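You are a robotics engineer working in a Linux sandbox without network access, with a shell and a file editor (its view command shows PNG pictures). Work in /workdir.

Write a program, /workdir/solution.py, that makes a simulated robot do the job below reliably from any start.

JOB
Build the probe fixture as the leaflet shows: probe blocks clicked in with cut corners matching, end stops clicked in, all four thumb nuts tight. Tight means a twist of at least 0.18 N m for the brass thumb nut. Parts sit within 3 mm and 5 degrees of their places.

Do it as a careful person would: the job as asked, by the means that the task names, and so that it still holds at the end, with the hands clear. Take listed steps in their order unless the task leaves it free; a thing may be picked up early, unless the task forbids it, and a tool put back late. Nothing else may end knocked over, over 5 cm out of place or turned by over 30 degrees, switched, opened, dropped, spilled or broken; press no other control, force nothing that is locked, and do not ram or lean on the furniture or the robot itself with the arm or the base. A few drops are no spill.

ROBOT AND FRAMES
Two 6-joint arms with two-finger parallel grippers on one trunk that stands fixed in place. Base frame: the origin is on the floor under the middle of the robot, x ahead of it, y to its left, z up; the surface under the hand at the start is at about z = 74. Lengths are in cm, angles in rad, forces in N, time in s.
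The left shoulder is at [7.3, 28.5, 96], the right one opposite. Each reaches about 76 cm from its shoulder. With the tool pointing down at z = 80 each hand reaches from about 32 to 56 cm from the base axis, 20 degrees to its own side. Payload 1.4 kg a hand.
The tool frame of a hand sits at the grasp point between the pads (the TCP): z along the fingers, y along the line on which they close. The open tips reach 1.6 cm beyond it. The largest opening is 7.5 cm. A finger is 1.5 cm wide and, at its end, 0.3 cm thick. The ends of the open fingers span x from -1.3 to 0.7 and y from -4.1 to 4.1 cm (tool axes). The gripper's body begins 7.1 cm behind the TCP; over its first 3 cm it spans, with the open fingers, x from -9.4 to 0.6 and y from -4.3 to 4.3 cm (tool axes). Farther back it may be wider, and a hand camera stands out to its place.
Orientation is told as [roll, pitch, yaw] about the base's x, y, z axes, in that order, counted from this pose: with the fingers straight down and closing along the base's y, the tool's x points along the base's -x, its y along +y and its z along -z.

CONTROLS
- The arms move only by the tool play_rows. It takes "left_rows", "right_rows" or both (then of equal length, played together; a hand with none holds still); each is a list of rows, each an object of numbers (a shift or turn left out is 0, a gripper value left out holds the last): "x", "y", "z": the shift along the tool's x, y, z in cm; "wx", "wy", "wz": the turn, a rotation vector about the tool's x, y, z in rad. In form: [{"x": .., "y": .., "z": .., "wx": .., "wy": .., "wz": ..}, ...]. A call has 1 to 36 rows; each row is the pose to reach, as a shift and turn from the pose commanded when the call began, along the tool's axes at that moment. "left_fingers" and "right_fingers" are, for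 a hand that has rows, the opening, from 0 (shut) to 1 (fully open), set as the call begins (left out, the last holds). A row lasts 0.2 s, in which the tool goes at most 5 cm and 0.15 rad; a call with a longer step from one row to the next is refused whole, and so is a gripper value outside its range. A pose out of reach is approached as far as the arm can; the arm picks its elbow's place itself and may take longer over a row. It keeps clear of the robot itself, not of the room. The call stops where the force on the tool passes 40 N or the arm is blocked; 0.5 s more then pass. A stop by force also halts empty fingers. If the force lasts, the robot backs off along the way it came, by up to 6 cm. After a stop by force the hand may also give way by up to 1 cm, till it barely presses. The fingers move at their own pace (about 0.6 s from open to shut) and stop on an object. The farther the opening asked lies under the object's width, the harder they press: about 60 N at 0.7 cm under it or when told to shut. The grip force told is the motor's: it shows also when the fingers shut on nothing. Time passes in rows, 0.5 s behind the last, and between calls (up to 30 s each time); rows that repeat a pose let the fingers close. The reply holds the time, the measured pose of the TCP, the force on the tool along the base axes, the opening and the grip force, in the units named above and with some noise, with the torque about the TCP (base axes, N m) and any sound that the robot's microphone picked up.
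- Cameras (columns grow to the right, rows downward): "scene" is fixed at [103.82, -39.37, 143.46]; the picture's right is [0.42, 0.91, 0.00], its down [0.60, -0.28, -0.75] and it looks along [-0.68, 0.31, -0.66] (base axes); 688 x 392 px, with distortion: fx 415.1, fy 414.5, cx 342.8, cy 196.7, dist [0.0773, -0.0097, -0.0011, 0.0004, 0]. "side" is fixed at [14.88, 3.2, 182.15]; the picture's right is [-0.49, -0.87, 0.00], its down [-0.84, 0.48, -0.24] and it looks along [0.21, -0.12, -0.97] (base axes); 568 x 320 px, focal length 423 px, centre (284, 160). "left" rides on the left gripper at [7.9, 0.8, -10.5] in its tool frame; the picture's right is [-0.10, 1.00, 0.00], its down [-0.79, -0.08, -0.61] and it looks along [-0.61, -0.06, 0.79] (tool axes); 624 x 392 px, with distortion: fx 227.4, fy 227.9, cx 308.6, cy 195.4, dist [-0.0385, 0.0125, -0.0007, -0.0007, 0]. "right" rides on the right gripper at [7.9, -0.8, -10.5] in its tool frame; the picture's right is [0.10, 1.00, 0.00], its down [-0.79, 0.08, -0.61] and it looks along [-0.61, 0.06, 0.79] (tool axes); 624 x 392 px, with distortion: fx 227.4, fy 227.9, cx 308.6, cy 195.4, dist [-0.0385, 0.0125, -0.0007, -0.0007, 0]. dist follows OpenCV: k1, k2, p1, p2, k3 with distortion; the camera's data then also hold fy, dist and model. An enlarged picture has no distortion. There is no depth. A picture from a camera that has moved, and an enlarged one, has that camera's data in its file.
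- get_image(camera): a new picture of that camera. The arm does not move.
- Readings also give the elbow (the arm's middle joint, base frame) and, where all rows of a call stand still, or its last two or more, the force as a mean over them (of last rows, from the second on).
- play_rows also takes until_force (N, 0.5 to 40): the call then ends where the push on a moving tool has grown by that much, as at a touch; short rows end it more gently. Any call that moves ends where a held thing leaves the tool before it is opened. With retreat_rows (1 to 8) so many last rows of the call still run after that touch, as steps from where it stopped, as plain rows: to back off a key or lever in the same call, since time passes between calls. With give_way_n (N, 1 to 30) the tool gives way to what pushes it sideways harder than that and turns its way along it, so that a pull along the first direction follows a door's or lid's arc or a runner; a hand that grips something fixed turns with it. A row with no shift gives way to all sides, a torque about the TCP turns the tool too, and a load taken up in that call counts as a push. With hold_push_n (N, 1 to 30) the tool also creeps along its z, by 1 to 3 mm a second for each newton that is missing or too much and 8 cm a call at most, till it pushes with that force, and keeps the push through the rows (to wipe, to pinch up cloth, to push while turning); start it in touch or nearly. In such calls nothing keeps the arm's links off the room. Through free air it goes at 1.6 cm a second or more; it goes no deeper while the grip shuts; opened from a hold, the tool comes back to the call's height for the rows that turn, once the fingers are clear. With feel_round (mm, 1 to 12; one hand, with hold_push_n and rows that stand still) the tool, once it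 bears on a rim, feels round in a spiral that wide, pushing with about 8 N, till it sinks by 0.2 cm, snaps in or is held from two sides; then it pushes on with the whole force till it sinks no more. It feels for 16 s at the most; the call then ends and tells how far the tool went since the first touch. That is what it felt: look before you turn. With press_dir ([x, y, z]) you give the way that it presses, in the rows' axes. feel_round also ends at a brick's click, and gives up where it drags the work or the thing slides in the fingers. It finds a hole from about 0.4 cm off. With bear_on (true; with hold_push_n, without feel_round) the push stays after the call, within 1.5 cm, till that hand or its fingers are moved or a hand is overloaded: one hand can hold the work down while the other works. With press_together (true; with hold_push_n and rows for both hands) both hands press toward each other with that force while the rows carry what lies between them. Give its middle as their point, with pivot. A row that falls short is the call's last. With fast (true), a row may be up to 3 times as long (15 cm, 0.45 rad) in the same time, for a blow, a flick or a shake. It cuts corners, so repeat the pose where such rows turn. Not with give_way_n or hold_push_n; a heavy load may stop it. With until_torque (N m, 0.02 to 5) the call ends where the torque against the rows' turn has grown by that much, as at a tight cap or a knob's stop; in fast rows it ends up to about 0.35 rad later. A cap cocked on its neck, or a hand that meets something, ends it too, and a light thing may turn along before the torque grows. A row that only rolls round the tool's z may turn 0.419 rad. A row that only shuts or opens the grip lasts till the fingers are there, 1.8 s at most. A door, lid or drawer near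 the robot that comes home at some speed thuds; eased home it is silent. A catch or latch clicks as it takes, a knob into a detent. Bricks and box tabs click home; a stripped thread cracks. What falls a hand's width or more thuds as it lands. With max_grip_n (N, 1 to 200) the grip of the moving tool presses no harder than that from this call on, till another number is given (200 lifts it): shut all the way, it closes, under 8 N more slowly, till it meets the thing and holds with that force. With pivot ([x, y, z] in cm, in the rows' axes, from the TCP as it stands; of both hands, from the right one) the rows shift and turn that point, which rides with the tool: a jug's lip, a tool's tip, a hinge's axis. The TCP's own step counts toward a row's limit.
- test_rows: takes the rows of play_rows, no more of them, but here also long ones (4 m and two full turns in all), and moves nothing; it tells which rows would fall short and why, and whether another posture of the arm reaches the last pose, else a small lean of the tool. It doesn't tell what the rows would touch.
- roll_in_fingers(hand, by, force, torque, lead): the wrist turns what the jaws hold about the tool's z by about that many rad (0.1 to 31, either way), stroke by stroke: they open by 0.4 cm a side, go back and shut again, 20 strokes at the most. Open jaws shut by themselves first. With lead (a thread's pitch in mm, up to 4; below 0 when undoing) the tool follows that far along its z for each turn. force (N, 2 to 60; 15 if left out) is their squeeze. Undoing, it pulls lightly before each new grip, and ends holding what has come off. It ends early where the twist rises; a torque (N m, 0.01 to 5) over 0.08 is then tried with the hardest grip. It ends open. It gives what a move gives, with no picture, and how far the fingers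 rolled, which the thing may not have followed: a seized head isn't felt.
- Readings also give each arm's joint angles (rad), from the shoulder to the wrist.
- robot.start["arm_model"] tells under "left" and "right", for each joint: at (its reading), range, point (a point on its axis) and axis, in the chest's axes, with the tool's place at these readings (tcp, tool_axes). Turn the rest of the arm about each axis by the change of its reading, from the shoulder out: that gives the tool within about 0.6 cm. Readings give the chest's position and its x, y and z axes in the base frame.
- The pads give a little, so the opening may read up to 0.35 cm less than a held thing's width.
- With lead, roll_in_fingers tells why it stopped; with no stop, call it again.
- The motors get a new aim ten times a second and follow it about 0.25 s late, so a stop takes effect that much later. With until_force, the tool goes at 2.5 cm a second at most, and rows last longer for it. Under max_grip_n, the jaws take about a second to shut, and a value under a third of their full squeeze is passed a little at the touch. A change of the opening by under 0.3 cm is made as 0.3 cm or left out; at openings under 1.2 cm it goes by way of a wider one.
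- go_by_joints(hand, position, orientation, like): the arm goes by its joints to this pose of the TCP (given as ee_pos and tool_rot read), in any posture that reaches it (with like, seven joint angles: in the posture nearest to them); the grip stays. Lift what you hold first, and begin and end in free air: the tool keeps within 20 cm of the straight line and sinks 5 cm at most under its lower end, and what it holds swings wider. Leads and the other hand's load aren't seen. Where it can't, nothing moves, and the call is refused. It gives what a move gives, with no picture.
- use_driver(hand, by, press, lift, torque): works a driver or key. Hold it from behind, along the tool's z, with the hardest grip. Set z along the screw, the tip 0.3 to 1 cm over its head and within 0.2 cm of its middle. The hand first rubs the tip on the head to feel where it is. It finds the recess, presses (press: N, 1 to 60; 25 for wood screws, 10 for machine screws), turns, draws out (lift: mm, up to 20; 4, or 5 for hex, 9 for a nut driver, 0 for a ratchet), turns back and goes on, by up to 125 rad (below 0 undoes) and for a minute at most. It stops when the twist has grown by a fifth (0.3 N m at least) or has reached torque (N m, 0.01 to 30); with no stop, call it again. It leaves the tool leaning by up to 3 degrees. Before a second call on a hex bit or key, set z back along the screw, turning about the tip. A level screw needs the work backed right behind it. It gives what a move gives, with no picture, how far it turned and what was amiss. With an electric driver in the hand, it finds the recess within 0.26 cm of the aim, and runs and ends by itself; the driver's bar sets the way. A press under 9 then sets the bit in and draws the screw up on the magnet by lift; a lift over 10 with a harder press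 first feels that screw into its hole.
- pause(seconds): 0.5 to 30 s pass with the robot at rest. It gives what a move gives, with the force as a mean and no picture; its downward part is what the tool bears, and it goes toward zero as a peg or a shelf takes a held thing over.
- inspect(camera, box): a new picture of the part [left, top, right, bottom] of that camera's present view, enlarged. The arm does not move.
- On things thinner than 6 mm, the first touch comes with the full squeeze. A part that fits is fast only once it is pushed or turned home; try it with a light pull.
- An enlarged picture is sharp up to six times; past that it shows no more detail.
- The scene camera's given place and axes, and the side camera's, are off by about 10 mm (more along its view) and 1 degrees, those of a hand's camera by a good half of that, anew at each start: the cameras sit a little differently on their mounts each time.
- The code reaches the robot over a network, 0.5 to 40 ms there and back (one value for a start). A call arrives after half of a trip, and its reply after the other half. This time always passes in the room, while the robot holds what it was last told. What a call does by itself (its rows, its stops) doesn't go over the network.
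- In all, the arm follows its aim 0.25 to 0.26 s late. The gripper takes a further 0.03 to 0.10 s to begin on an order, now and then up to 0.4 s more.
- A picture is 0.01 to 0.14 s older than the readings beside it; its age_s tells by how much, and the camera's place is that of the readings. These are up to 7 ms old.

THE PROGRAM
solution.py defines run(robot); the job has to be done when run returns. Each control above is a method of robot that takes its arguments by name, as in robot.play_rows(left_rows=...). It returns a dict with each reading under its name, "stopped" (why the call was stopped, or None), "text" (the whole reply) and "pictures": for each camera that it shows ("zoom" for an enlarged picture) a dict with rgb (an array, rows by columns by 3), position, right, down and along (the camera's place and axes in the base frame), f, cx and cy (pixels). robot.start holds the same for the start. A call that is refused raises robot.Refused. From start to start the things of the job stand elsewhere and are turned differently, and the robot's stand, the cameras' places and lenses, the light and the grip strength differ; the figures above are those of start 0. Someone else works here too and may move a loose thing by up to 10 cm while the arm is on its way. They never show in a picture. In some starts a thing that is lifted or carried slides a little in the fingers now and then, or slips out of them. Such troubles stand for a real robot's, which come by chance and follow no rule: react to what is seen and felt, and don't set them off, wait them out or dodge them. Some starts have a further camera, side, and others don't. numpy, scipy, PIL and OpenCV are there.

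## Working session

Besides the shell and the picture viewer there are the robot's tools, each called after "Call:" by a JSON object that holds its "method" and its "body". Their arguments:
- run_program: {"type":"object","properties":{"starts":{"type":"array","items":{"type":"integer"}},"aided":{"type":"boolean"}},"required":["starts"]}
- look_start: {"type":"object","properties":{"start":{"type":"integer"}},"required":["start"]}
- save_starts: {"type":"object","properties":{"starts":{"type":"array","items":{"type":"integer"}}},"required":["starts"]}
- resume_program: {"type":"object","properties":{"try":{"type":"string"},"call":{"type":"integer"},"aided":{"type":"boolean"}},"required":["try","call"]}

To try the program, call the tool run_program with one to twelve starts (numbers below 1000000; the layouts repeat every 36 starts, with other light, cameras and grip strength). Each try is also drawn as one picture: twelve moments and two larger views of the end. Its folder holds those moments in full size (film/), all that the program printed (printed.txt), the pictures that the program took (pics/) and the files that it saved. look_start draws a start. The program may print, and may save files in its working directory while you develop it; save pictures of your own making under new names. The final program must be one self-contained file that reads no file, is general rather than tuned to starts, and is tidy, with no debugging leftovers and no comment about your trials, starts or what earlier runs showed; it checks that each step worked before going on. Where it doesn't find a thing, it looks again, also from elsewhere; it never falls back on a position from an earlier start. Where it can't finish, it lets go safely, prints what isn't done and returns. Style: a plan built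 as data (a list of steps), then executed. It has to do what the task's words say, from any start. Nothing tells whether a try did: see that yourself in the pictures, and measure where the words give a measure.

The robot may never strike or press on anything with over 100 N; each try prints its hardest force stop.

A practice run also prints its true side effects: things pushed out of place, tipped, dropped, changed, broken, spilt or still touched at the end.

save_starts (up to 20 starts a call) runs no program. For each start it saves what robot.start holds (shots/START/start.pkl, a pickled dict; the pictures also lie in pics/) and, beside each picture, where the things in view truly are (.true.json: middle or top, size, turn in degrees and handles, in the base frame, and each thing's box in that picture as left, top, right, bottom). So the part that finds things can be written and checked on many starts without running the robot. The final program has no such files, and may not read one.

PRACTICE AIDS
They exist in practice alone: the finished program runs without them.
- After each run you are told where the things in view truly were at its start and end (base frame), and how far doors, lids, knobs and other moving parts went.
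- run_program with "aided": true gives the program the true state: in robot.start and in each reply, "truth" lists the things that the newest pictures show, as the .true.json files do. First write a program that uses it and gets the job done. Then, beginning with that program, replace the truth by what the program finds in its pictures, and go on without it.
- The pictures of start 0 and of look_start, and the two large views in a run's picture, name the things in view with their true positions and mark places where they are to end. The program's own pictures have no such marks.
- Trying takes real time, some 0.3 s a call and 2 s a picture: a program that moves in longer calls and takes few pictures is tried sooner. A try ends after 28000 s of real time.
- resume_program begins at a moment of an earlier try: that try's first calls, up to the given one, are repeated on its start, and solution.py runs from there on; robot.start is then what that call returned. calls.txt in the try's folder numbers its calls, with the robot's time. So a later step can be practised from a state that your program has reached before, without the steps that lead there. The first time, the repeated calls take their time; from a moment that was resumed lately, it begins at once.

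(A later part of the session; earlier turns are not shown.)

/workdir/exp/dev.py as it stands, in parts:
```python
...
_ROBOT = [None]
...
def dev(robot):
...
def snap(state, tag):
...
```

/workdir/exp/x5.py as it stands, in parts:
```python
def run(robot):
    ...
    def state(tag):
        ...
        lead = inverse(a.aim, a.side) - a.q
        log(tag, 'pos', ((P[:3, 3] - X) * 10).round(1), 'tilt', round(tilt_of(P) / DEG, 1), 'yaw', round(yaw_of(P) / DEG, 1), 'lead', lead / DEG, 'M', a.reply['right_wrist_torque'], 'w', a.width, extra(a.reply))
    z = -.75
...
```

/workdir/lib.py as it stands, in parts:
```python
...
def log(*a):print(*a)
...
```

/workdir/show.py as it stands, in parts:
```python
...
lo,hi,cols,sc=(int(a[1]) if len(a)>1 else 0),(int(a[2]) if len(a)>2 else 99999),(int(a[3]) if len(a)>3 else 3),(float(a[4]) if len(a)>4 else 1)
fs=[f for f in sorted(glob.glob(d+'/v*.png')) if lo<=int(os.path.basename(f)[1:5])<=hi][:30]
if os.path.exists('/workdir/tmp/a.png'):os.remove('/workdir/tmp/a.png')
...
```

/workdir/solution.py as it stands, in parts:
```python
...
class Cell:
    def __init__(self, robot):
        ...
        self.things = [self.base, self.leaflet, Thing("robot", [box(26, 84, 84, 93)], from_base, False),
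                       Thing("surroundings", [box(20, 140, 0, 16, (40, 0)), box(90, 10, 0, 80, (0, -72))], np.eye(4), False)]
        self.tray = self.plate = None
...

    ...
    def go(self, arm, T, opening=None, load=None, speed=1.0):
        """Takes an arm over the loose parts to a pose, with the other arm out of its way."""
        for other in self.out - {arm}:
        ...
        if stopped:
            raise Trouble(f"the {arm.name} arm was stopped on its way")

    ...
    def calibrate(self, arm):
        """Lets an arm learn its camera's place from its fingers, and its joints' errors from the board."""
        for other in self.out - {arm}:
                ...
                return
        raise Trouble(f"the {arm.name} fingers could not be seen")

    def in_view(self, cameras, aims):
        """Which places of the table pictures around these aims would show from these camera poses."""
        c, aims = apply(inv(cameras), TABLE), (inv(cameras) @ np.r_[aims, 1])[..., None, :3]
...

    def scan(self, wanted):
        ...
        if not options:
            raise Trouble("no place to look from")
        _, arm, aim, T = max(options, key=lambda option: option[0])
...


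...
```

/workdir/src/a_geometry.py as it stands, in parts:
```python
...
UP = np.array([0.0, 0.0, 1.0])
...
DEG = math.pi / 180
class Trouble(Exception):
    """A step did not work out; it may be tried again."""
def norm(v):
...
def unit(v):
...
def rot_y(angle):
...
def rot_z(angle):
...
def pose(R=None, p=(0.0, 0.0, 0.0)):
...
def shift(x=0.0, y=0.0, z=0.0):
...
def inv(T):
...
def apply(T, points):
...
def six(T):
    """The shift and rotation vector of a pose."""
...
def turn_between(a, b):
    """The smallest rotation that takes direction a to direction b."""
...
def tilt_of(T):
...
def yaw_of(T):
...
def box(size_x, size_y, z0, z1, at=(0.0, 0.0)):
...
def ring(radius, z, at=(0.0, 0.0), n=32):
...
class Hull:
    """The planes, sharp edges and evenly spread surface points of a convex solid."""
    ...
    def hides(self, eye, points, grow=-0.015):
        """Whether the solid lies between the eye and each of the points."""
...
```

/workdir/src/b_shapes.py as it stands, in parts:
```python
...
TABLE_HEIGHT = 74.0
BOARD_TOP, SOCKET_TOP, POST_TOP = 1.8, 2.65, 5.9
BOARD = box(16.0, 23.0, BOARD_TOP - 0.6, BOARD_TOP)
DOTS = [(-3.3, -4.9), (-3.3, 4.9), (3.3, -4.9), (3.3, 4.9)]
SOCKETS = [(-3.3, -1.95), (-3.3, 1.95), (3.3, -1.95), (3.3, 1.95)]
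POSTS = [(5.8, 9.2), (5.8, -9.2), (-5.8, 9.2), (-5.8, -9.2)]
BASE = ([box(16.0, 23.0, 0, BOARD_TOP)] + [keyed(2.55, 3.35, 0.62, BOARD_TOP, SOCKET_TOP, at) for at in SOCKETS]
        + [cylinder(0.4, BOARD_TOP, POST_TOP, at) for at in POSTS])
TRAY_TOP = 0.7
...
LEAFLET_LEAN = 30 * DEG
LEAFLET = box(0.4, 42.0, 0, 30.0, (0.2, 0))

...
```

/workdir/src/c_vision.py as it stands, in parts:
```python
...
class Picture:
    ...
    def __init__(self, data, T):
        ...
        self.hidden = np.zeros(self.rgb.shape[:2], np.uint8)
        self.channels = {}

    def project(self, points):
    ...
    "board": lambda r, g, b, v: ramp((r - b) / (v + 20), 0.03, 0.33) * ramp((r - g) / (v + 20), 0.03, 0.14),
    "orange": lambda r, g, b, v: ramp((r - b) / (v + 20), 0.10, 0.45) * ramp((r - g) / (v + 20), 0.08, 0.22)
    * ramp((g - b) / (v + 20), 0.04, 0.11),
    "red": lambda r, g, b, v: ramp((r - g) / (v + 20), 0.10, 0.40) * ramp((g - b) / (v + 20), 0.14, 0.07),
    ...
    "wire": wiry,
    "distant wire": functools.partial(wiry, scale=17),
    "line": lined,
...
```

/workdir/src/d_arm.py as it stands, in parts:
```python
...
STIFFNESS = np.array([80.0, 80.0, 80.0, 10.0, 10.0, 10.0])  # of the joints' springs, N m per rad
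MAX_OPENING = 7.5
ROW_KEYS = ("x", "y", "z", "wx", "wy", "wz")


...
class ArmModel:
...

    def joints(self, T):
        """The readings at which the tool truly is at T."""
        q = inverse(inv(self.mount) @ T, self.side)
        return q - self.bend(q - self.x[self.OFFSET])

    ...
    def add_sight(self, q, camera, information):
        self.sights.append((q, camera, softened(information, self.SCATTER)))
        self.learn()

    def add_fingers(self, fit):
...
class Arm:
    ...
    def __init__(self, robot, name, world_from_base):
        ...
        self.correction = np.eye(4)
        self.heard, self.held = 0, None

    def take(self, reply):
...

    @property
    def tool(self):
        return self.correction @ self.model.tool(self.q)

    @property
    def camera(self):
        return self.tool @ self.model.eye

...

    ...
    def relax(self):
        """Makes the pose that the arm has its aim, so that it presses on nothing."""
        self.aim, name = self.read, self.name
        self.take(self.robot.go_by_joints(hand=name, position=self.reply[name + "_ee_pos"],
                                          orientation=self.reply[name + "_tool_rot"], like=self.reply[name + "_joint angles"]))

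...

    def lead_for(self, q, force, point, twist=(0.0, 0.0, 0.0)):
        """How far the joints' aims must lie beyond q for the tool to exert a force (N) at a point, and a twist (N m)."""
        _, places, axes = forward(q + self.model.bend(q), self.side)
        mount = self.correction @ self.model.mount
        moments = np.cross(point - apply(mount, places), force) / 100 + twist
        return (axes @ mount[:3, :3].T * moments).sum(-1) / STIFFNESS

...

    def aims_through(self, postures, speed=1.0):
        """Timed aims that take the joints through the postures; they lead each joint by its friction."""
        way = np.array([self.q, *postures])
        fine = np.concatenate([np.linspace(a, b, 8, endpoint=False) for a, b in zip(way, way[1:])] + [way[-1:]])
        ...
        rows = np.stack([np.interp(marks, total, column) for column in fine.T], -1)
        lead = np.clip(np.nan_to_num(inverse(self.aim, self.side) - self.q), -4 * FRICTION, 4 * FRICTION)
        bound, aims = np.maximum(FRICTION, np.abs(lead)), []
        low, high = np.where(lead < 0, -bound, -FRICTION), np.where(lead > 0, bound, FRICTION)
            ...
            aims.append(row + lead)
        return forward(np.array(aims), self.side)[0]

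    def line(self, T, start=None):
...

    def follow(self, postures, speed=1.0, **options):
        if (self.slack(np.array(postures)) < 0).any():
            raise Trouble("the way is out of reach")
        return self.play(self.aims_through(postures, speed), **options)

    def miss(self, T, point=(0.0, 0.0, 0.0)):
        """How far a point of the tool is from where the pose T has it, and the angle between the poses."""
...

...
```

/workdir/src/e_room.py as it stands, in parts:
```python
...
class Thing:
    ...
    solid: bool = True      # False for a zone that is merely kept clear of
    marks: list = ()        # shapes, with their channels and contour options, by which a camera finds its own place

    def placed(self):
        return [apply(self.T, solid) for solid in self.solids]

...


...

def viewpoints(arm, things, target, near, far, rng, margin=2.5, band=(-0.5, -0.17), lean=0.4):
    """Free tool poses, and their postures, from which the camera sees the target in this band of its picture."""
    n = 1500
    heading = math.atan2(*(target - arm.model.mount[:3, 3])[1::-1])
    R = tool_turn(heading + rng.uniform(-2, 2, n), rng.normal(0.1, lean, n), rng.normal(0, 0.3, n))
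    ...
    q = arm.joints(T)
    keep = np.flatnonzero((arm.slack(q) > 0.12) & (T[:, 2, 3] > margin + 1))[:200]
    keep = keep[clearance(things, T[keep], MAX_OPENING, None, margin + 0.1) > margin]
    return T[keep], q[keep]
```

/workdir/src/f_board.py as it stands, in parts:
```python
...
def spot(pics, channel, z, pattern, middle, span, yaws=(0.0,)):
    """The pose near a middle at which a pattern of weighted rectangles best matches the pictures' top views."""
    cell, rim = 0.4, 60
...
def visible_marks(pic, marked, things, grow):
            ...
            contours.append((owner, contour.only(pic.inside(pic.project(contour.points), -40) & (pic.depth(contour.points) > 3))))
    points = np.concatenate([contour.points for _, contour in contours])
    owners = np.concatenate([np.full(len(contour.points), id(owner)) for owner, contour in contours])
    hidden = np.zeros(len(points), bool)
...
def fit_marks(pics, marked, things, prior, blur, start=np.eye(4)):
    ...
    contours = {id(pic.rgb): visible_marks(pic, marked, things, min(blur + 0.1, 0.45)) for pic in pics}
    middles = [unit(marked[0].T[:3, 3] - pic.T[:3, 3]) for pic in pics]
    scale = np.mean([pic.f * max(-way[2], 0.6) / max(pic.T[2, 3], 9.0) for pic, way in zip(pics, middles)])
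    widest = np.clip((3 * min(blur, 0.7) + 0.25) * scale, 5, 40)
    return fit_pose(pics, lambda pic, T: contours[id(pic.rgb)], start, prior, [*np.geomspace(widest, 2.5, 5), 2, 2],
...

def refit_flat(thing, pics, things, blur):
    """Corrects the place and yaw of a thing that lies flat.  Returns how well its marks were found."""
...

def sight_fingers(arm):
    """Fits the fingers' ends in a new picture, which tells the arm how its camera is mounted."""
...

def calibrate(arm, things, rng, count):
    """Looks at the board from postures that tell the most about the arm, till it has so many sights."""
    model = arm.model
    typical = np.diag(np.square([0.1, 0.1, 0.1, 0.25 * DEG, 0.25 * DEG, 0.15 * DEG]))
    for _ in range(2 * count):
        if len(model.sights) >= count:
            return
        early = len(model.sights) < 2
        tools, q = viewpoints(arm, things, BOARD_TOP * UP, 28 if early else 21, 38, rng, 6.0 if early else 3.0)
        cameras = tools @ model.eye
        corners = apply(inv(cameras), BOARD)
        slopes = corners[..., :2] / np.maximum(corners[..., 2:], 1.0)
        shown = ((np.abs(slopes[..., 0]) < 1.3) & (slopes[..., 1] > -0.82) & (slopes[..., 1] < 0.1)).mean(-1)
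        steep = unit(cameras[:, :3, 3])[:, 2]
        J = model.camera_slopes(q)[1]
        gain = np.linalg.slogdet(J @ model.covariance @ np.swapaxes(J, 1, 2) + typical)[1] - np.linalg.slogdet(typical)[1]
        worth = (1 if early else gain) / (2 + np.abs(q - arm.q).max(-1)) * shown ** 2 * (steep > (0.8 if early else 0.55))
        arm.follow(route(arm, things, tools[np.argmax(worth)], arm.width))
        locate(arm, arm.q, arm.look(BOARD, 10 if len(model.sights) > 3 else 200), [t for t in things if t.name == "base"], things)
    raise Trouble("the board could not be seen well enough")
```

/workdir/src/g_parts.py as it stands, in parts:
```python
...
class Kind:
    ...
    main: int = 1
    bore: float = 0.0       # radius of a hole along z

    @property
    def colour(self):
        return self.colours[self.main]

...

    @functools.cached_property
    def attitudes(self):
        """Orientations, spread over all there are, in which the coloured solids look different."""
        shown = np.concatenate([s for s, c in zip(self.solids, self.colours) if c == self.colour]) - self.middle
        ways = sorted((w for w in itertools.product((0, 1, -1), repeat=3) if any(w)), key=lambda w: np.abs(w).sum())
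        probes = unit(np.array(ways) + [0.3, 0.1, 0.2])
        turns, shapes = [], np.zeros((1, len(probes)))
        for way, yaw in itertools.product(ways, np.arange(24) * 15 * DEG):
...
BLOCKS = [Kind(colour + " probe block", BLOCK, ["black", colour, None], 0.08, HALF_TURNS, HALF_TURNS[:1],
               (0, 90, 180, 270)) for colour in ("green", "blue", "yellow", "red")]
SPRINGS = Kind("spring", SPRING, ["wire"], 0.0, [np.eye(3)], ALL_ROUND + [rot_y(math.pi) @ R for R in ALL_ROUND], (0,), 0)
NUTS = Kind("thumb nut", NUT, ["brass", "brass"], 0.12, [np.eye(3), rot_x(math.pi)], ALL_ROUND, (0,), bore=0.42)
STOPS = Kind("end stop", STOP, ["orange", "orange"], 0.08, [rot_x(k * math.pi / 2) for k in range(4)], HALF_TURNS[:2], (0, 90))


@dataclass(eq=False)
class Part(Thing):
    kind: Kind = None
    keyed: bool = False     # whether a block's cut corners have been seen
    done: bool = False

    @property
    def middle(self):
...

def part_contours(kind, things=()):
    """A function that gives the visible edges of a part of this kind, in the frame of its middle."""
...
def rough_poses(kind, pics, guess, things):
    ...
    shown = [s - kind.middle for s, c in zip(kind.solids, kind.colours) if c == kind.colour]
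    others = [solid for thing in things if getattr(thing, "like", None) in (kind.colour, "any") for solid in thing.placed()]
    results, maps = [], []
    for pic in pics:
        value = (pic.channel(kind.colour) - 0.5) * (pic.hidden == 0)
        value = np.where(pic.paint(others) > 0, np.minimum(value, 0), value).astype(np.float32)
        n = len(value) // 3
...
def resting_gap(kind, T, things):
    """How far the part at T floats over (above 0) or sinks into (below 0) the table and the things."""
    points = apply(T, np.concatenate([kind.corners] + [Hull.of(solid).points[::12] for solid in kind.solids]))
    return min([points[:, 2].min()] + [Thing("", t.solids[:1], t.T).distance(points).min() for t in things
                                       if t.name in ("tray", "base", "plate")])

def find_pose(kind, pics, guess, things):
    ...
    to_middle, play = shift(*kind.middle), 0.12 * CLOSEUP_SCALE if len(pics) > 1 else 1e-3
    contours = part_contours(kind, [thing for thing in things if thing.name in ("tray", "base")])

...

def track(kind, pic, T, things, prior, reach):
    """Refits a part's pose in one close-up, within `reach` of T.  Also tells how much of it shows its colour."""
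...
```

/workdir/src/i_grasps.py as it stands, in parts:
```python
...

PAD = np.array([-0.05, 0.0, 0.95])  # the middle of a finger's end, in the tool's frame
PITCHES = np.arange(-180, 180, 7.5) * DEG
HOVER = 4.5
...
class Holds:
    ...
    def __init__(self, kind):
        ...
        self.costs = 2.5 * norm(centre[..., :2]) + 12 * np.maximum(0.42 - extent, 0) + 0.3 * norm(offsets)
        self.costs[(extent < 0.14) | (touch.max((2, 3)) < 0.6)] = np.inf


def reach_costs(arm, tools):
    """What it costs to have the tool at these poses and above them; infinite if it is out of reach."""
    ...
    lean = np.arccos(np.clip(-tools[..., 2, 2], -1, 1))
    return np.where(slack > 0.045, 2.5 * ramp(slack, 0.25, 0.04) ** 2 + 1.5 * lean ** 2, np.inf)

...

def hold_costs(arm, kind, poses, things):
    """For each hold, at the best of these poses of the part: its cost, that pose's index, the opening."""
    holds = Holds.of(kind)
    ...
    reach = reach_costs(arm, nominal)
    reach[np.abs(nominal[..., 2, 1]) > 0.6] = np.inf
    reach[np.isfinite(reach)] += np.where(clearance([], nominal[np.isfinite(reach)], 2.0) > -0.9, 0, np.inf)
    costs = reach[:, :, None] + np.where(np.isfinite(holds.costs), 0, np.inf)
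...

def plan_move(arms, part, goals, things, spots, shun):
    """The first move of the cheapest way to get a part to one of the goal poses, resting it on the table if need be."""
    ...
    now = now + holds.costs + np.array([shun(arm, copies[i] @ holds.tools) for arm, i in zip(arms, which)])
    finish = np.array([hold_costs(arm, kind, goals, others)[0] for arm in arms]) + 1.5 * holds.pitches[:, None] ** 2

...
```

View /workdir/tmp/a.png

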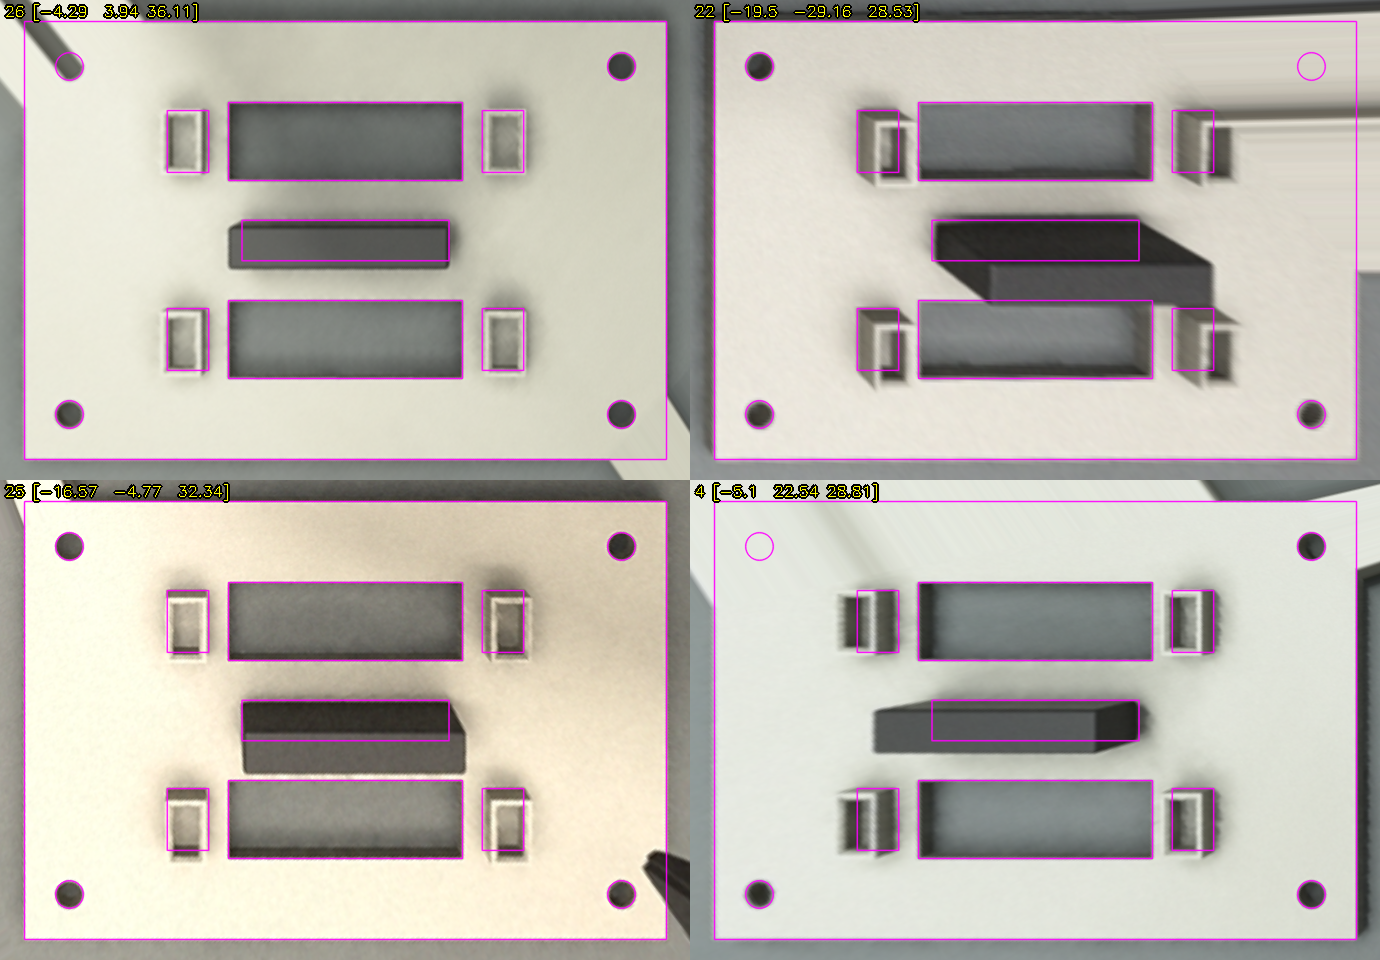

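```bash
cd /workdir && python3 - <<'E'
def sub(p,*pairs):
    s=open(p).read()
    for a,b in pairs:
        assert s.count(a)==1,(p,a,s.count(a))
        s=s.replace(a,b)
    open(p,'w').write(s)
def between(p,a,b,new):
    s=open(p).read();i=s.index(a);j=s.index(b,i) if b else len(s)
    open(p,'w').write(s[:i]+new+s[j:])
open('tmp/ed.py','w').write('''def sub(p,*pairs):
    p='/workdir/'+p;s=open(p).read()
    for a,b in pairs:
        assert s.count(a)==1,(p,a,s.count(a))
        s=s.replace(a,b)
    open(p,'w').write(s)
def between(p,a,b,new):
    p='/workdir/'+p;s=open(p).read();i=s.index(a);j=s.index(b,i) if b else len(s)
    open(p,'w').write(s[:i]+new+s[j:])
''')
sub('src/b_shapes.py',("LEAFLET = box(0.4, 42.0, 0, 30.0, (0.2, 0))","LEAFLET = box(1.0, 42.6, 0, 30.3, (0.2, 0))"))
sub('src/c_vision.py',('''    "orange": lambda r, g, b, v: ramp((r - b) / (v + 20), 0.10, 0.45) * ramp((r - g) / (v + 20), 0.08, 0.22)
    * ramp((g - b) / (v + 20), 0.04, 0.11),''','''    "orange": lambda r, g, b, v: ramp((r - b) / (v + 20), 0.10, 0.45) * ramp((g - b) / (v + 20), 0.04, 0.11)
    * ramp((r + 50 * ramp(r, 232, 252) - g) / (v + 20), 0.08, 0.22),'''),
("        self.channels = {}\n","        self.explained = self.hidden.copy()\n        self.channels = {}\n"))
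sub('src/d_arm.py',("        self.heard, self.held = 0, None\n","        self.heard = 0\n        self.held = self.hand = None    # the part in the fingers, and its pose in the tool's frame\n"),
("""        self.sights.append((q, camera, softened(information, self.SCATTER)))
""","""        self.sights.append((q, camera, softened(information, self.SCATTER)))
        del self.sights[12:-60]
"""),
('''    def joints(self, T):
        return self.model.joints(inv(self.correction) @ T)
''','''    @property
    def load(self):
        return None if self.held is None else apply(self.hand, self.held.kind.points)

    def joints(self, T):
        return self.model.joints(inv(self.correction) @ T)
'''),
('''        mount = self.correction @ self.model.mount
        moments = np.cross(point - apply(mount, places), force) / 100 + twist
''','''        mount = self.correction @ self.model.mount
        moments = np.cross(np.expand_dims(point, -2) - apply(mount, places), force) / 100
'''),
('''    def lead_for(self, q, force, point, twist=(0.0, 0.0, 0.0)):
        """How far the joints' aims must lie beyond q for the tool to exert a force (N) at a point, and a twist (N m)."""''',
'''    def lead_for(self, q, force, point):
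        """How far the joints' aims must lie beyond q for the tool to exert a force (N) at a point."""'''),
('''    def aims_through(self, postures, speed=1.0):
        """Timed aims that take the joints through the postures; they lead each joint by its friction."""
''','''    def bearing(self, q, push=0.0):
        """The joints' lead with which the tool bears its load and pushes it down with so many newtons."""
        middle, weight = (PAD, 0.0) if self.held is None else (apply(self.hand, self.held.kind.middle), self.held.kind.weight)
        T = self.correction @ self.model.tool(q)
        return self.lead_for(q, UP * (weight - push), T[..., :3, 3] + T[..., :3, :3] @ middle)

    def push(self, force):
        """Pushes straight down from where the tool stands."""
        return self.strain(self.q + self.bearing(self.q, force), 2)

    def aims_through(self, postures, speed=1.0, push=0.0):
        """Timed aims that take the joints through the postures; they lead each joint by its friction."""
'''),
("        lead = np.clip(np.nan_to_num(inverse(self.aim, self.side) - self.q), -4 * FRICTION, 4 * FRICTION)\n",
 "        lead = np.nan_to_num(inverse(self.aim, self.side) - self.q) - self.bearing(self.q, self.pushing)\n        lead, self.pushing = np.clip(lead, -4 * FRICTION, 4 * FRICTION), push\n"),
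("        return forward(np.array(aims), self.side)[0]\n","        return forward(np.array(aims) + self.bearing(rows, push), self.side)[0]\n"),
("    def follow(self, postures, speed=1.0, **options):","    def follow(self, postures, speed=1.0, push=0.0, **options):"),
("self.play(self.aims_through(postures, speed), **options)","self.play(self.aims_through(postures, speed, push), **options)"),
("        self.heard = 0\n","        self.heard, self.pushing = 0, 0.0\n"),
("        self.aim, name = self.read, self.name\n","        self.aim, self.pushing, name = self.read, 0.0, self.name\n"),
("        return self.strain(self.q + self.bearing(self.q, force), 2)\n","        self.pushing = force\n        return self.strain(self.q + self.bearing(self.q, force), 2)\n"),
("MAX_OPENING = 7.5\n","MAX_OPENING = 7.5\nPAD = np.array([-0.05, 0.0, 0.95])  # the middle of a finger's end, in the tool's frame\n"),
('''    def miss(self, T''','''    def rise(self, height, speed=0.6):
        """Lifts the tool straight up, or as far as the arm reaches."""
        way = self.line(shift(z=height) @ self.tool)
        way = way[np.cumprod(self.slack(way) > 0.005) > 0]
        if len(way):
            self.follow(way, speed)

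    def miss(self, T'''))
sub('src/e_room.py',
("    marks: list = ()        # shapes, with their channels and contour options, by which a camera finds its own place\n",
 "    marks: list = ()        # shapes, with their channels and contour options, by which a camera finds it\n    fixed: bool = False     # whether it is where it is to stay\n"),
("band=(-0.5, -0.17), lean=0.4):","band=(-0.5, -0.17), lean=0.4, steepness=(0.0, 1.0)):"),
("    keep = np.flatnonzero((arm.slack(q) > 0.12) & (T[:, 2, 3] > margin + 1))[:200]\n",
 "    steep = unit((T @ arm.model.eye)[:, :3, 3] - target)[:, 2]\n    keep = np.flatnonzero((arm.slack(q) > 0.12) & (T[:, 2, 3] > margin + 1) & (steep > steepness[0]) & (steep < steepness[1]))[:160]\n    if not len(keep):\n        return T[keep], q[keep]\n"),
("    n = 1500\n","    n = 3000\n"))
between('src/f_board.py','def refit_flat','def sight_fingers','''def refit(thing, pics, things, prior, blur):
    """The pose of a thing with marks as pictures show it, given a prior's information in its own axes; and the fit."""
    back = np.linalg.inv(twists(thing.T))
    fit = fit_marks(pics, [thing], things, back.T @ prior @ back, blur)
    log("refit", thing.name, round(fit.matched, 2), fit.count, six(fit.T @ thing.T) * [1, 1, 1, 57, 57, 57])
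    return fit.T @ thing.T, fit


''')
between('src/f_board.py','def calibrate(',None,'''def calibrate(arm, things, rng, count):
    """Looks at the board from postures that tell the most about the arm, till it has so many sights."""
    model, pics, misses = arm.model, [], 0
    typical = np.diag(np.square([0.1, 0.1, 0.1, 0.25 * DEG, 0.25 * DEG, 0.15 * DEG]))
    for _ in range(4 * count):
        if len(model.sights) >= count:
            return pics
        if misses >= 3:
            model.sights, pics, misses = [], [], 0
            model.learn()
        early = len(model.sights) < 2
        tools, q = viewpoints(arm, things, BOARD_TOP * UP, 28 if early else 21, 38, rng, 6.0 if early else 3.0,
                              steepness=(0.8 if early else 0.55, 1))
        corners = apply(inv(tools @ model.eye), BOARD)
        slopes = corners[..., :2] / np.maximum(corners[..., 2:], 1.0)
        shown = ((np.abs(slopes[..., 0]) < 1.3) & (slopes[..., 1] > -0.82) & (slopes[..., 1] < 0.1)).mean(-1)
        J = model.camera_slopes(q)[1]
        gain = np.linalg.slogdet(J @ model.covariance @ np.swapaxes(J, 1, 2) + typical)[1] - np.linalg.slogdet(typical)[1]
        worth = (1 if early else gain) / (2 + np.abs(q - arm.q).max(-1)) * shown ** 2
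        arm.follow(route(arm, things, tools[np.argmax(worth)], arm.width))
        pic = arm.look(BOARD if len(model.sights) > 3 else None, 10)
        found = locate(arm, arm.q, pic, [thing for thing in things if thing.name == "base"], things)
        pics, misses = (pics + [pic], 0) if found else (pics, misses + 1)
    raise Trouble("the board could not be seen well enough")
''')
sub('src/f_board.py',("    points = np.concatenate([contour.points for _, contour in contours])\n","    points = np.concatenate([contour.points for _, contour in contours])\n"),
("    middles = [unit(marked[0].T[:3, 3] - pic.T[:3, 3]) for pic in pics]\n    scale = np.mean([pic.f * max(-way[2], 0.6) / max(pic.T[2, 3], 9.0) for pic, way in zip(pics, middles)])\n",
 "    scale = np.mean([0.85 * pic.f / max(pic.T[2, 3] - marked[0].T[2, 3], 9.0) for pic in pics])\n"))
sub('src/g_parts.py',
("    bore: float = 0.0       # radius of a hole along z\n","    bore: float = 0.0       # radius of a hole along z\n    count: int = 4\n    grip: float = 200.0     # the hardest squeeze for it, N\n    weight: float = 0.0     # N, where it matters to the arm\n"),
('''    @property
    def round(self):''','''    @functools.cached_property
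    def points(self):
        """Its corners and some points of its faces."""
        return np.concatenate([self.corners] + [Hull.of(solid).points[::12] for solid in self.solids])

    @property
    def round(self):'''),
("(0, 90, 180, 270)) for colour","(0, 90, 180, 270), count=1) for colour"),
("(0,), 0)\n","(0,), 0,\n               grip=12)\n"),
("bore=0.42)","bore=0.42, grip=35)"),
("HALF_TURNS[:2], (0, 90))\n","""HALF_TURNS[:2], (0, 90))
PLATES = Kind("floating plate", PLATE, [], 0.0, [], HALF_TURNS[:2], (90,), count=1, weight=1.5)
WARM = [BLOCKS[2], NUTS, STOPS]     # kinds whose colours may be taken for one another
LOOKS = [BLOCKS[:1], BLOCKS[1:2], BLOCKS[3:], WARM, [SPRINGS]]
GROUNDS = ("tray", "base", PLATES.name)
LETTERING = box(1.6, 17, BOARD_TOP, BOARD_TOP, (-7.0, 0))
DECOYS = {"base": {"orange": BASE, "brass": BASE, "yellow": BASE[1:5],
                   "wire": BASE[1:] + [LETTERING] + [ring(0.7, BOARD_TOP, at) for at in DOTS]},
          "tray": {"wire": TRAY[1:]}, PLATES.name: {"wire": PLATE}}
"""),
("    done: bool = False\n","    sure: bool = False      # whether its pose is known well enough to take it\n    failures: int = 0\n"),
('''def part_contours(''','''def decoys(pic, kind, things, grow=0.0):
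    """Mask of the known things that might be taken for a part of this kind."""
    mask = np.zeros_like(pic.hidden)
    for thing in sorted(things, key=lambda thing: (thing.name != "base", thing.name != PLATES.name)):
        if thing.name == PLATES.name:
            mask &= 1 - pic.paint(thing.placed()[:1])
        solids = DECOYS[thing.name].get(kind.colour, []) if thing.name in DECOYS else thing.solids * thing.solid
        pic.paint([apply(thing.T, solid) for solid in solids], grow, mask)
    return mask


def part_contours('''),
('''    others = [solid for thing in things if getattr(thing, "like", None) in (kind.colour, "any") for solid in thing.placed()]\n''',''),
("np.where(pic.paint(others) > 0,","np.where(decoys(pic, kind, things) > 0,"),
('''    points = apply(T, np.concatenate([kind.corners] + [Hull.of(solid).points[::12] for solid in kind.solids]))
    return min([points[:, 2].min()] + [Thing("", t.solids[:1], t.T).distance(points).min() for t in things
                                       if t.name in ("tray", "base", "plate")])''',
'''    points = apply(T, kind.points)
    slabs = [Thing("", thing.solids[:1], thing.T) for thing in things if thing.name in GROUNDS]
    return min([points[:, 2].min()] + [slab.distance(points).min() for slab in slabs])'''),
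('''if thing.name in ("tray", "base")])''','''if thing.name in GROUNDS])'''),
('''def track(''','''def identify(kinds, pics, guess, things):
    """The part of one of these kinds that close-ups show near the guess, if they show one."""
    kind, (T, fit, score, fill) = max(((kind, find_pose(kind, pics, guess, things)) for kind in kinds), key=lambda r: r[1][2])
    gap, level = resting_gap(kind, T, things), resting_side(T)[1] < 0.01
    log("identify", kind.name, len(pics), apply(T, kind.middle), "up", T[2, :3], "yaw", round(yaw_of(T) / DEG), f"m {fit.matched:.2f} fill {fill:.2f} score {score:.1f} gap {gap:.2f}")
    pics_out(fit.pics, kind.name, [apply(T, s) for s in kind.solids])
    if fill < 0.45 or fit.matched < 0.3 or gap < -0.8 or fit.count < 15:
        return None
    T = shift(z=-gap if level and abs(gap) < 0.4 else 0.0) @ T
    return Part(kind.name, kind.solids, T, kind=kind, sure=len(pics) > 1 and level and fit.matched > 0.65 and abs(gap) < 0.4)


def key_evidence(part, pic, things):
    """How much better a close-up fits a block as it is taken to lie than turned end for end."""
    kind, scores = part.kind, []
    for T in (part.T, part.T @ pose(rot_z(math.pi))):
        T, fit, _ = track(kind, pic, T, things, prior_of(T, 0.4, 0.15, 0.03, 0.05), 0.8)
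        area, seen = agreement(kind, [pic], T, things, ["black"])[0]
        scores.append(area - 0.5 * seen + 6 * fit.matched)
        pics_out([pic], f"key {scores[-1]:.2f}", [apply(T, kind.solids[0])])
    return scores[0] - scores[1]


def track('''))
sub('src/i_grasps.py',("PAD = np.array([-0.05, 0.0, 0.95])  # the middle of a finger's end, in the tool's frame\n",""),
("        self.costs[(extent < 0.14) | (touch.max((2, 3)) < 0.6)] = np.inf\n","""        self.costs[(extent < 0.14) | (touch.max((2, 3)) < 0.6)] = np.inf
        if kind is PLATES:
            self.costs[clearance([], shift(z=-PLATE_TOP) @ self.tools, 2.0) < 0.2] = np.inf
"""))
E
cat > src/h_cell.py <<'E'


# ---------------------------------------------------------------- the cell: both arms and all that is known

CLUTTER = 3.3   # the height of loose parts
TABLE = np.stack(np.meshgrid(np.arange(-23, 28, 2.0), np.arange(-63, 54, 2.0), [1.0]), -1).reshape(-1, 3)
FINE_TABLE = np.stack(np.meshgrid(np.arange(-24, 29, 0.4), np.arange(-64, 54, 0.4), [0.0]), -1)[:, :, 0]
TILE = np.array([0.6, 0.37])    # half the size of a survey picture, in focal lengths


def bump(points, middle, spread):
    return np.exp(-0.5 * (norm(points[..., :2] - np.asarray(middle)[:2]) / spread) ** 2)


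class Cell:
    def __init__(self, robot):
        self.rng = np.random.default_rng(0)
        pics = [Picture(straightened(data), camera_pose(data)) for data in robot.start["pictures"].values()]
        board = spot(pics, "board", TABLE_HEIGHT + BOARD_TOP, BOARD_PATTERN, (48, 4), (18, 18), SMALL_TURNS[3:-3])
        from_base = inv(shift(z=TABLE_HEIGHT) @ board)
        self.arms = [Arm(robot, name, from_base) for name in ("left", "right")]
        self.out = list(self.arms)
        self.base = Thing("base", BASE, np.eye(4), marks=BASE_MARKS, fixed=True)
        self.leaflet = Thing("leaflet", [box(8, 50, 0, 31, (4, 0))], pose(rot_y(LEAFLET_LEAN), (13.0, 1, 0)), False)
        self.clutter = Thing("clutter", [box(60, 130, 0, CLUTTER)], np.eye(4), False)
        self.things = [self.base, self.leaflet, Thing("robot", [box(26, 84, 84, 93)], from_base, False),
                       Thing("surroundings", [box(20, 140, 0, 16, (40, 0)), box(90, 10, 0, 80, (0, -72))], np.eye(4), False)]
        self.forget_views()
        self.hints, self.mishaps = [], []

    def forget_views(self):
        self.wides, self.views, self.seen = [], [], np.zeros(len(TABLE))

    def parts(self, kind):
        return [thing for thing in self.things if isinstance(thing, Part) and thing.kind is kind]

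    def missing(self, kinds):
        return [kind for kind in kinds if len(self.parts(kind)) < kind.count]

    def others(self, part):
        return [thing for thing in self.things if thing is not part]

    def named(self, name):
        return next((thing for thing in self.things if thing.name == name), None)

    # ---- moving about

    def bring_out(self, arm):
        for other in [other for other in self.out if other is not arm]:
            self.park(other)
        self.out = [arm]

    def go(self, arm, T, opening=None):
        """Takes an arm over the loose parts to a pose, with the other arm out of its way."""
        self.bring_out(arm)
        arm.correction = np.eye(4)
        way = route(arm, self.others(arm.held) + [self.clutter], T, round(max(arm.width, opening or 0), 1), arm.load)
        if arm.follow(way, 1.0 if arm.held is None else 0.75, opening=opening):
            raise Trouble(f"the {arm.name} arm was stopped on its way")

    def park(self, arm):
        T = arm.model.mount @ pose(tool_turn(-arm.side * 0.45), (27, -arm.side * 12, 100 - arm.root[2, 3]))
        arm.correction = np.eye(4)
        arm.follow(route(arm, self.things + [self.clutter], T, round(arm.width, 1)))
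        self.out.remove(arm)

    def free_spots(self, part):
        """A few places on the table, at several distances from the arms, where a part can be rested."""
        points = TABLE * [1, 1, 0.3]
        room = np.min([thing.distance(points) - (0 if thing.name in GROUNDS or isinstance(thing, Part) else 9)
                       for thing in self.others(part)] + [points[:, 0] + 24], 0) - norm(part.kind.corners[:, :2]).max()
        away = np.array([norm((points - arm.model.mount[:3, 3])[:, :2]) for arm in self.arms])
        costs = np.array([np.abs(away[1] - 33), np.abs(away[1] - 44), np.abs(away[0] - 38), np.abs(away.max(0) - 38)])
        costs = costs + 0.05 * norm(points - part.middle) + 2 * np.maximum(6 - room, 0) + np.where(room > 3, 0, np.inf)
        return np.unique(points[costs.argmin(1)[np.isfinite(costs.min(1))]] * [1, 1, 0], axis=0)

    # ---- knowing where the arm and the parts are

    def calibrate(self, arm):
        """Lets an arm learn its camera's place from its fingers, and its joints' errors from the board."""
        self.bring_out(arm)
        self.wides += calibrate(arm, self.things + [self.clutter], self.rng, 8)[:4]
        for turn in (0.0, 0.5, -0.5, 1.0):
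            self.go(arm, arm.model.mount @ pose(tool_turn(turn), (36, -arm.side * 8, 86 - arm.root[2, 3])))
            for opening in (MAX_OPENING, 2.4):
                arm.grip(opening, 2)
                sight_fingers(arm)
            arm.grip(MAX_OPENING)
            if len(arm.model.fingers) >= 2:
                return
        raise Trouble(f"the {arm.name} fingers could not be seen")

    def sight(self, arm):
        """Corrects the arm's pose by the fixed things that its camera shows.  Returns the picture."""
        pic = arm.look()
        if arm.held:
            arm.held.T = arm.tool @ arm.hand
        marked = [thing for thing in self.things if thing.fixed and thing.marks]
        arm.sighted = locate(arm, arm.q, pic, marked, self.things) is not None
        pics_out([pic], "sight", [apply(t.T, m[0]) for t in marked for m in t.marks])
        arm.correction = pic.T @ inv(arm.model.tool(arm.q) @ arm.model.eye)
        if arm.held:
            arm.held.T = arm.tool @ arm.hand
        return pic

    def see(self, arm, part, prior, reach):
        """Refits a part's pose, within `reach` of where it is taken to be, in a new picture.  False if it isn't there."""
        before = part.T
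        if part.kind is PLATES:
            pic = arm.look()
            T, fit = refit(part, [pic], self.things, prior, reach / 2)
            found, fill = fit.matched > 0.55 and fit.count > 60, 1
        else:
            pic = arm.look(part.middle + box(4 + reach, 4 + reach, -2, 2)).closeup(part.middle, 7)
            T, fit, fill = track(part.kind, pic, part.T, self.others(part), prior, reach)
            found = fill > 0.5 and fit.matched > 0.3
        log("see", part.name, six(inv(before) @ T) * [10, 10, 10, 57, 57, 57], f"m {fit.matched:.2f} n {fit.count} fill {fill:.2f}")
        pics_out([pic], f"see {fit.matched:.2f} {fill:.2f}", [apply(T, s) for s in part.solids])
        if found:
            part.T = T
        return found

    def look_from(self, point, part, steepness, merit):
        """Takes a camera to a free place, near a point, whose direction has the best merit.  Returns the arm."""
        options, probes = [], point + box(1.6, 1.6, -0.5, -0.5)[:4]
        for arm in self.arms:
            tools, q = viewpoints(arm, self.things + [self.clutter], point, 16, 25, self.rng, 1.5, lean=0.6, steepness=steepness)
            if len(tools):
                eyes = (tools @ arm.model.eye)[:, :3, 3]
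                hidden = np.zeros((len(probes), len(eyes)), bool)
                for thing in (thing for thing in self.others(part) if thing.solid):
                    ends, starts = apply(inv(thing.T), eyes), apply(inv(thing.T), probes)
                    for solid in thing.solids:
                        hidden |= [Hull.of(solid).hides(start, ends) for start in starts]
                worth = merit(unit(eyes - point)) - 3 * hidden.mean(0) - 0.25 * np.abs(q - arm.q).max(-1) - (arm not in self.out)
                options.append((worth.max(), arm, tools[worth.argmax()]))
        if not options:
            raise Trouble("no place to look from")
        _, arm, T = max(options, key=lambda option: option[0])
        self.go(arm, T, MAX_OPENING)
        self.sight(arm)
        return arm

    def close_look(self, kinds, point, part=None):
        """Looks at a point from two sides.  Returns the part that is there, if there is one of these kinds."""
        pics, ways = [], [UP]
        for steepness in ((0.7, 0.95), (0.55, 0.9)):
            arm = self.look_from(point, part, steepness, lambda way: 3 * np.minimum(norm(way - ways[-1]), 0.5 * len(ways)))
            pics.append(arm.look(point + box(7, 7, -2, 2)).closeup(point, 9))
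            ways.append(unit(arm.camera[:3, 3] - point))
        return identify(kinds, pics, point, self.others(part))

    def examine(self, part):
        """Makes sure of how a loose part lies, and of a block's cut corners."""
        if part.kind is PLATES:
            return
        if not part.sure:
            found = self.close_look(next(kinds for kinds in LOOKS if part.kind in kinds), part.middle, part)
            if not found or found.kind is not part.kind:
                self.lose(part, found)
            if part.keyed:
                found.T = min((found.T, found.T @ pose(rot_z(math.pi))), key=lambda T: -T[:3, 0] @ part.T[:3, 0])
            part.T, part.sure = found.T, True
        if part.kind in BLOCKS and not part.keyed:
            self.read_key(part)

    def read_key(self, part):
        """Turns a block's pose so that its x points to the cut corners."""
        tray, evidence, ways = self.named("tray"), 0.0, [UP]
        pocket = apply(inv(tray.T), part.T[:3, 3]) if tray else np.zeros(3)
        if min(norm(pocket - [8.25, y, 0.8]) for y in TRAY_COLUMNS) < 0.6:
            evidence = part.T[:3, 0] @ tray.T[:3, 0]
        upright = part.T[2, 2] > 0.7
        while abs(evidence) < 0.6 and len(ways) < 4:
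            def merit(way):
                local = way @ part.T[:3, :3]
                return 2 * np.abs(local[:, 1]) - 4 * np.abs(local[:, 2] - 0.35 * upright) + np.min([norm(way - w) for w in ways], 0)

            arm = self.look_from(part.middle, part, (0.3, 0.75 if upright else 1), merit)
            ways.append(unit(arm.camera[:3, 3] - part.middle))
            evidence += key_evidence(part, arm.look(part.middle + box(5, 5, -2, 2)).closeup(part.middle, 7), self.others(part))
            log("key", part.name, ways[-1] @ part.T[:3, :3], round(evidence, 2))
        part.T, part.keyed = part.T @ pose(rot_z(math.pi * (evidence < 0))), True
        log("keyed", part.name, round(yaw_of(part.T) / DEG), part.T[2, :3])

    # ---- searching the table

    def in_view(self, cameras, aims):
        """Which places of the table pictures around these aims would show from these camera poses."""
        c, aims = apply(inv(cameras), TABLE), (inv(cameras) @ np.r_[aims, 1])[..., None, :3]
        xy = c[..., :2] / np.maximum(c[..., 2:], 1.0)
        middle = np.maximum(aims[..., :2] / aims[..., 2:], [-9, TILE[1] - 0.84])
        way = cameras[..., None, :3, 3] - TABLE
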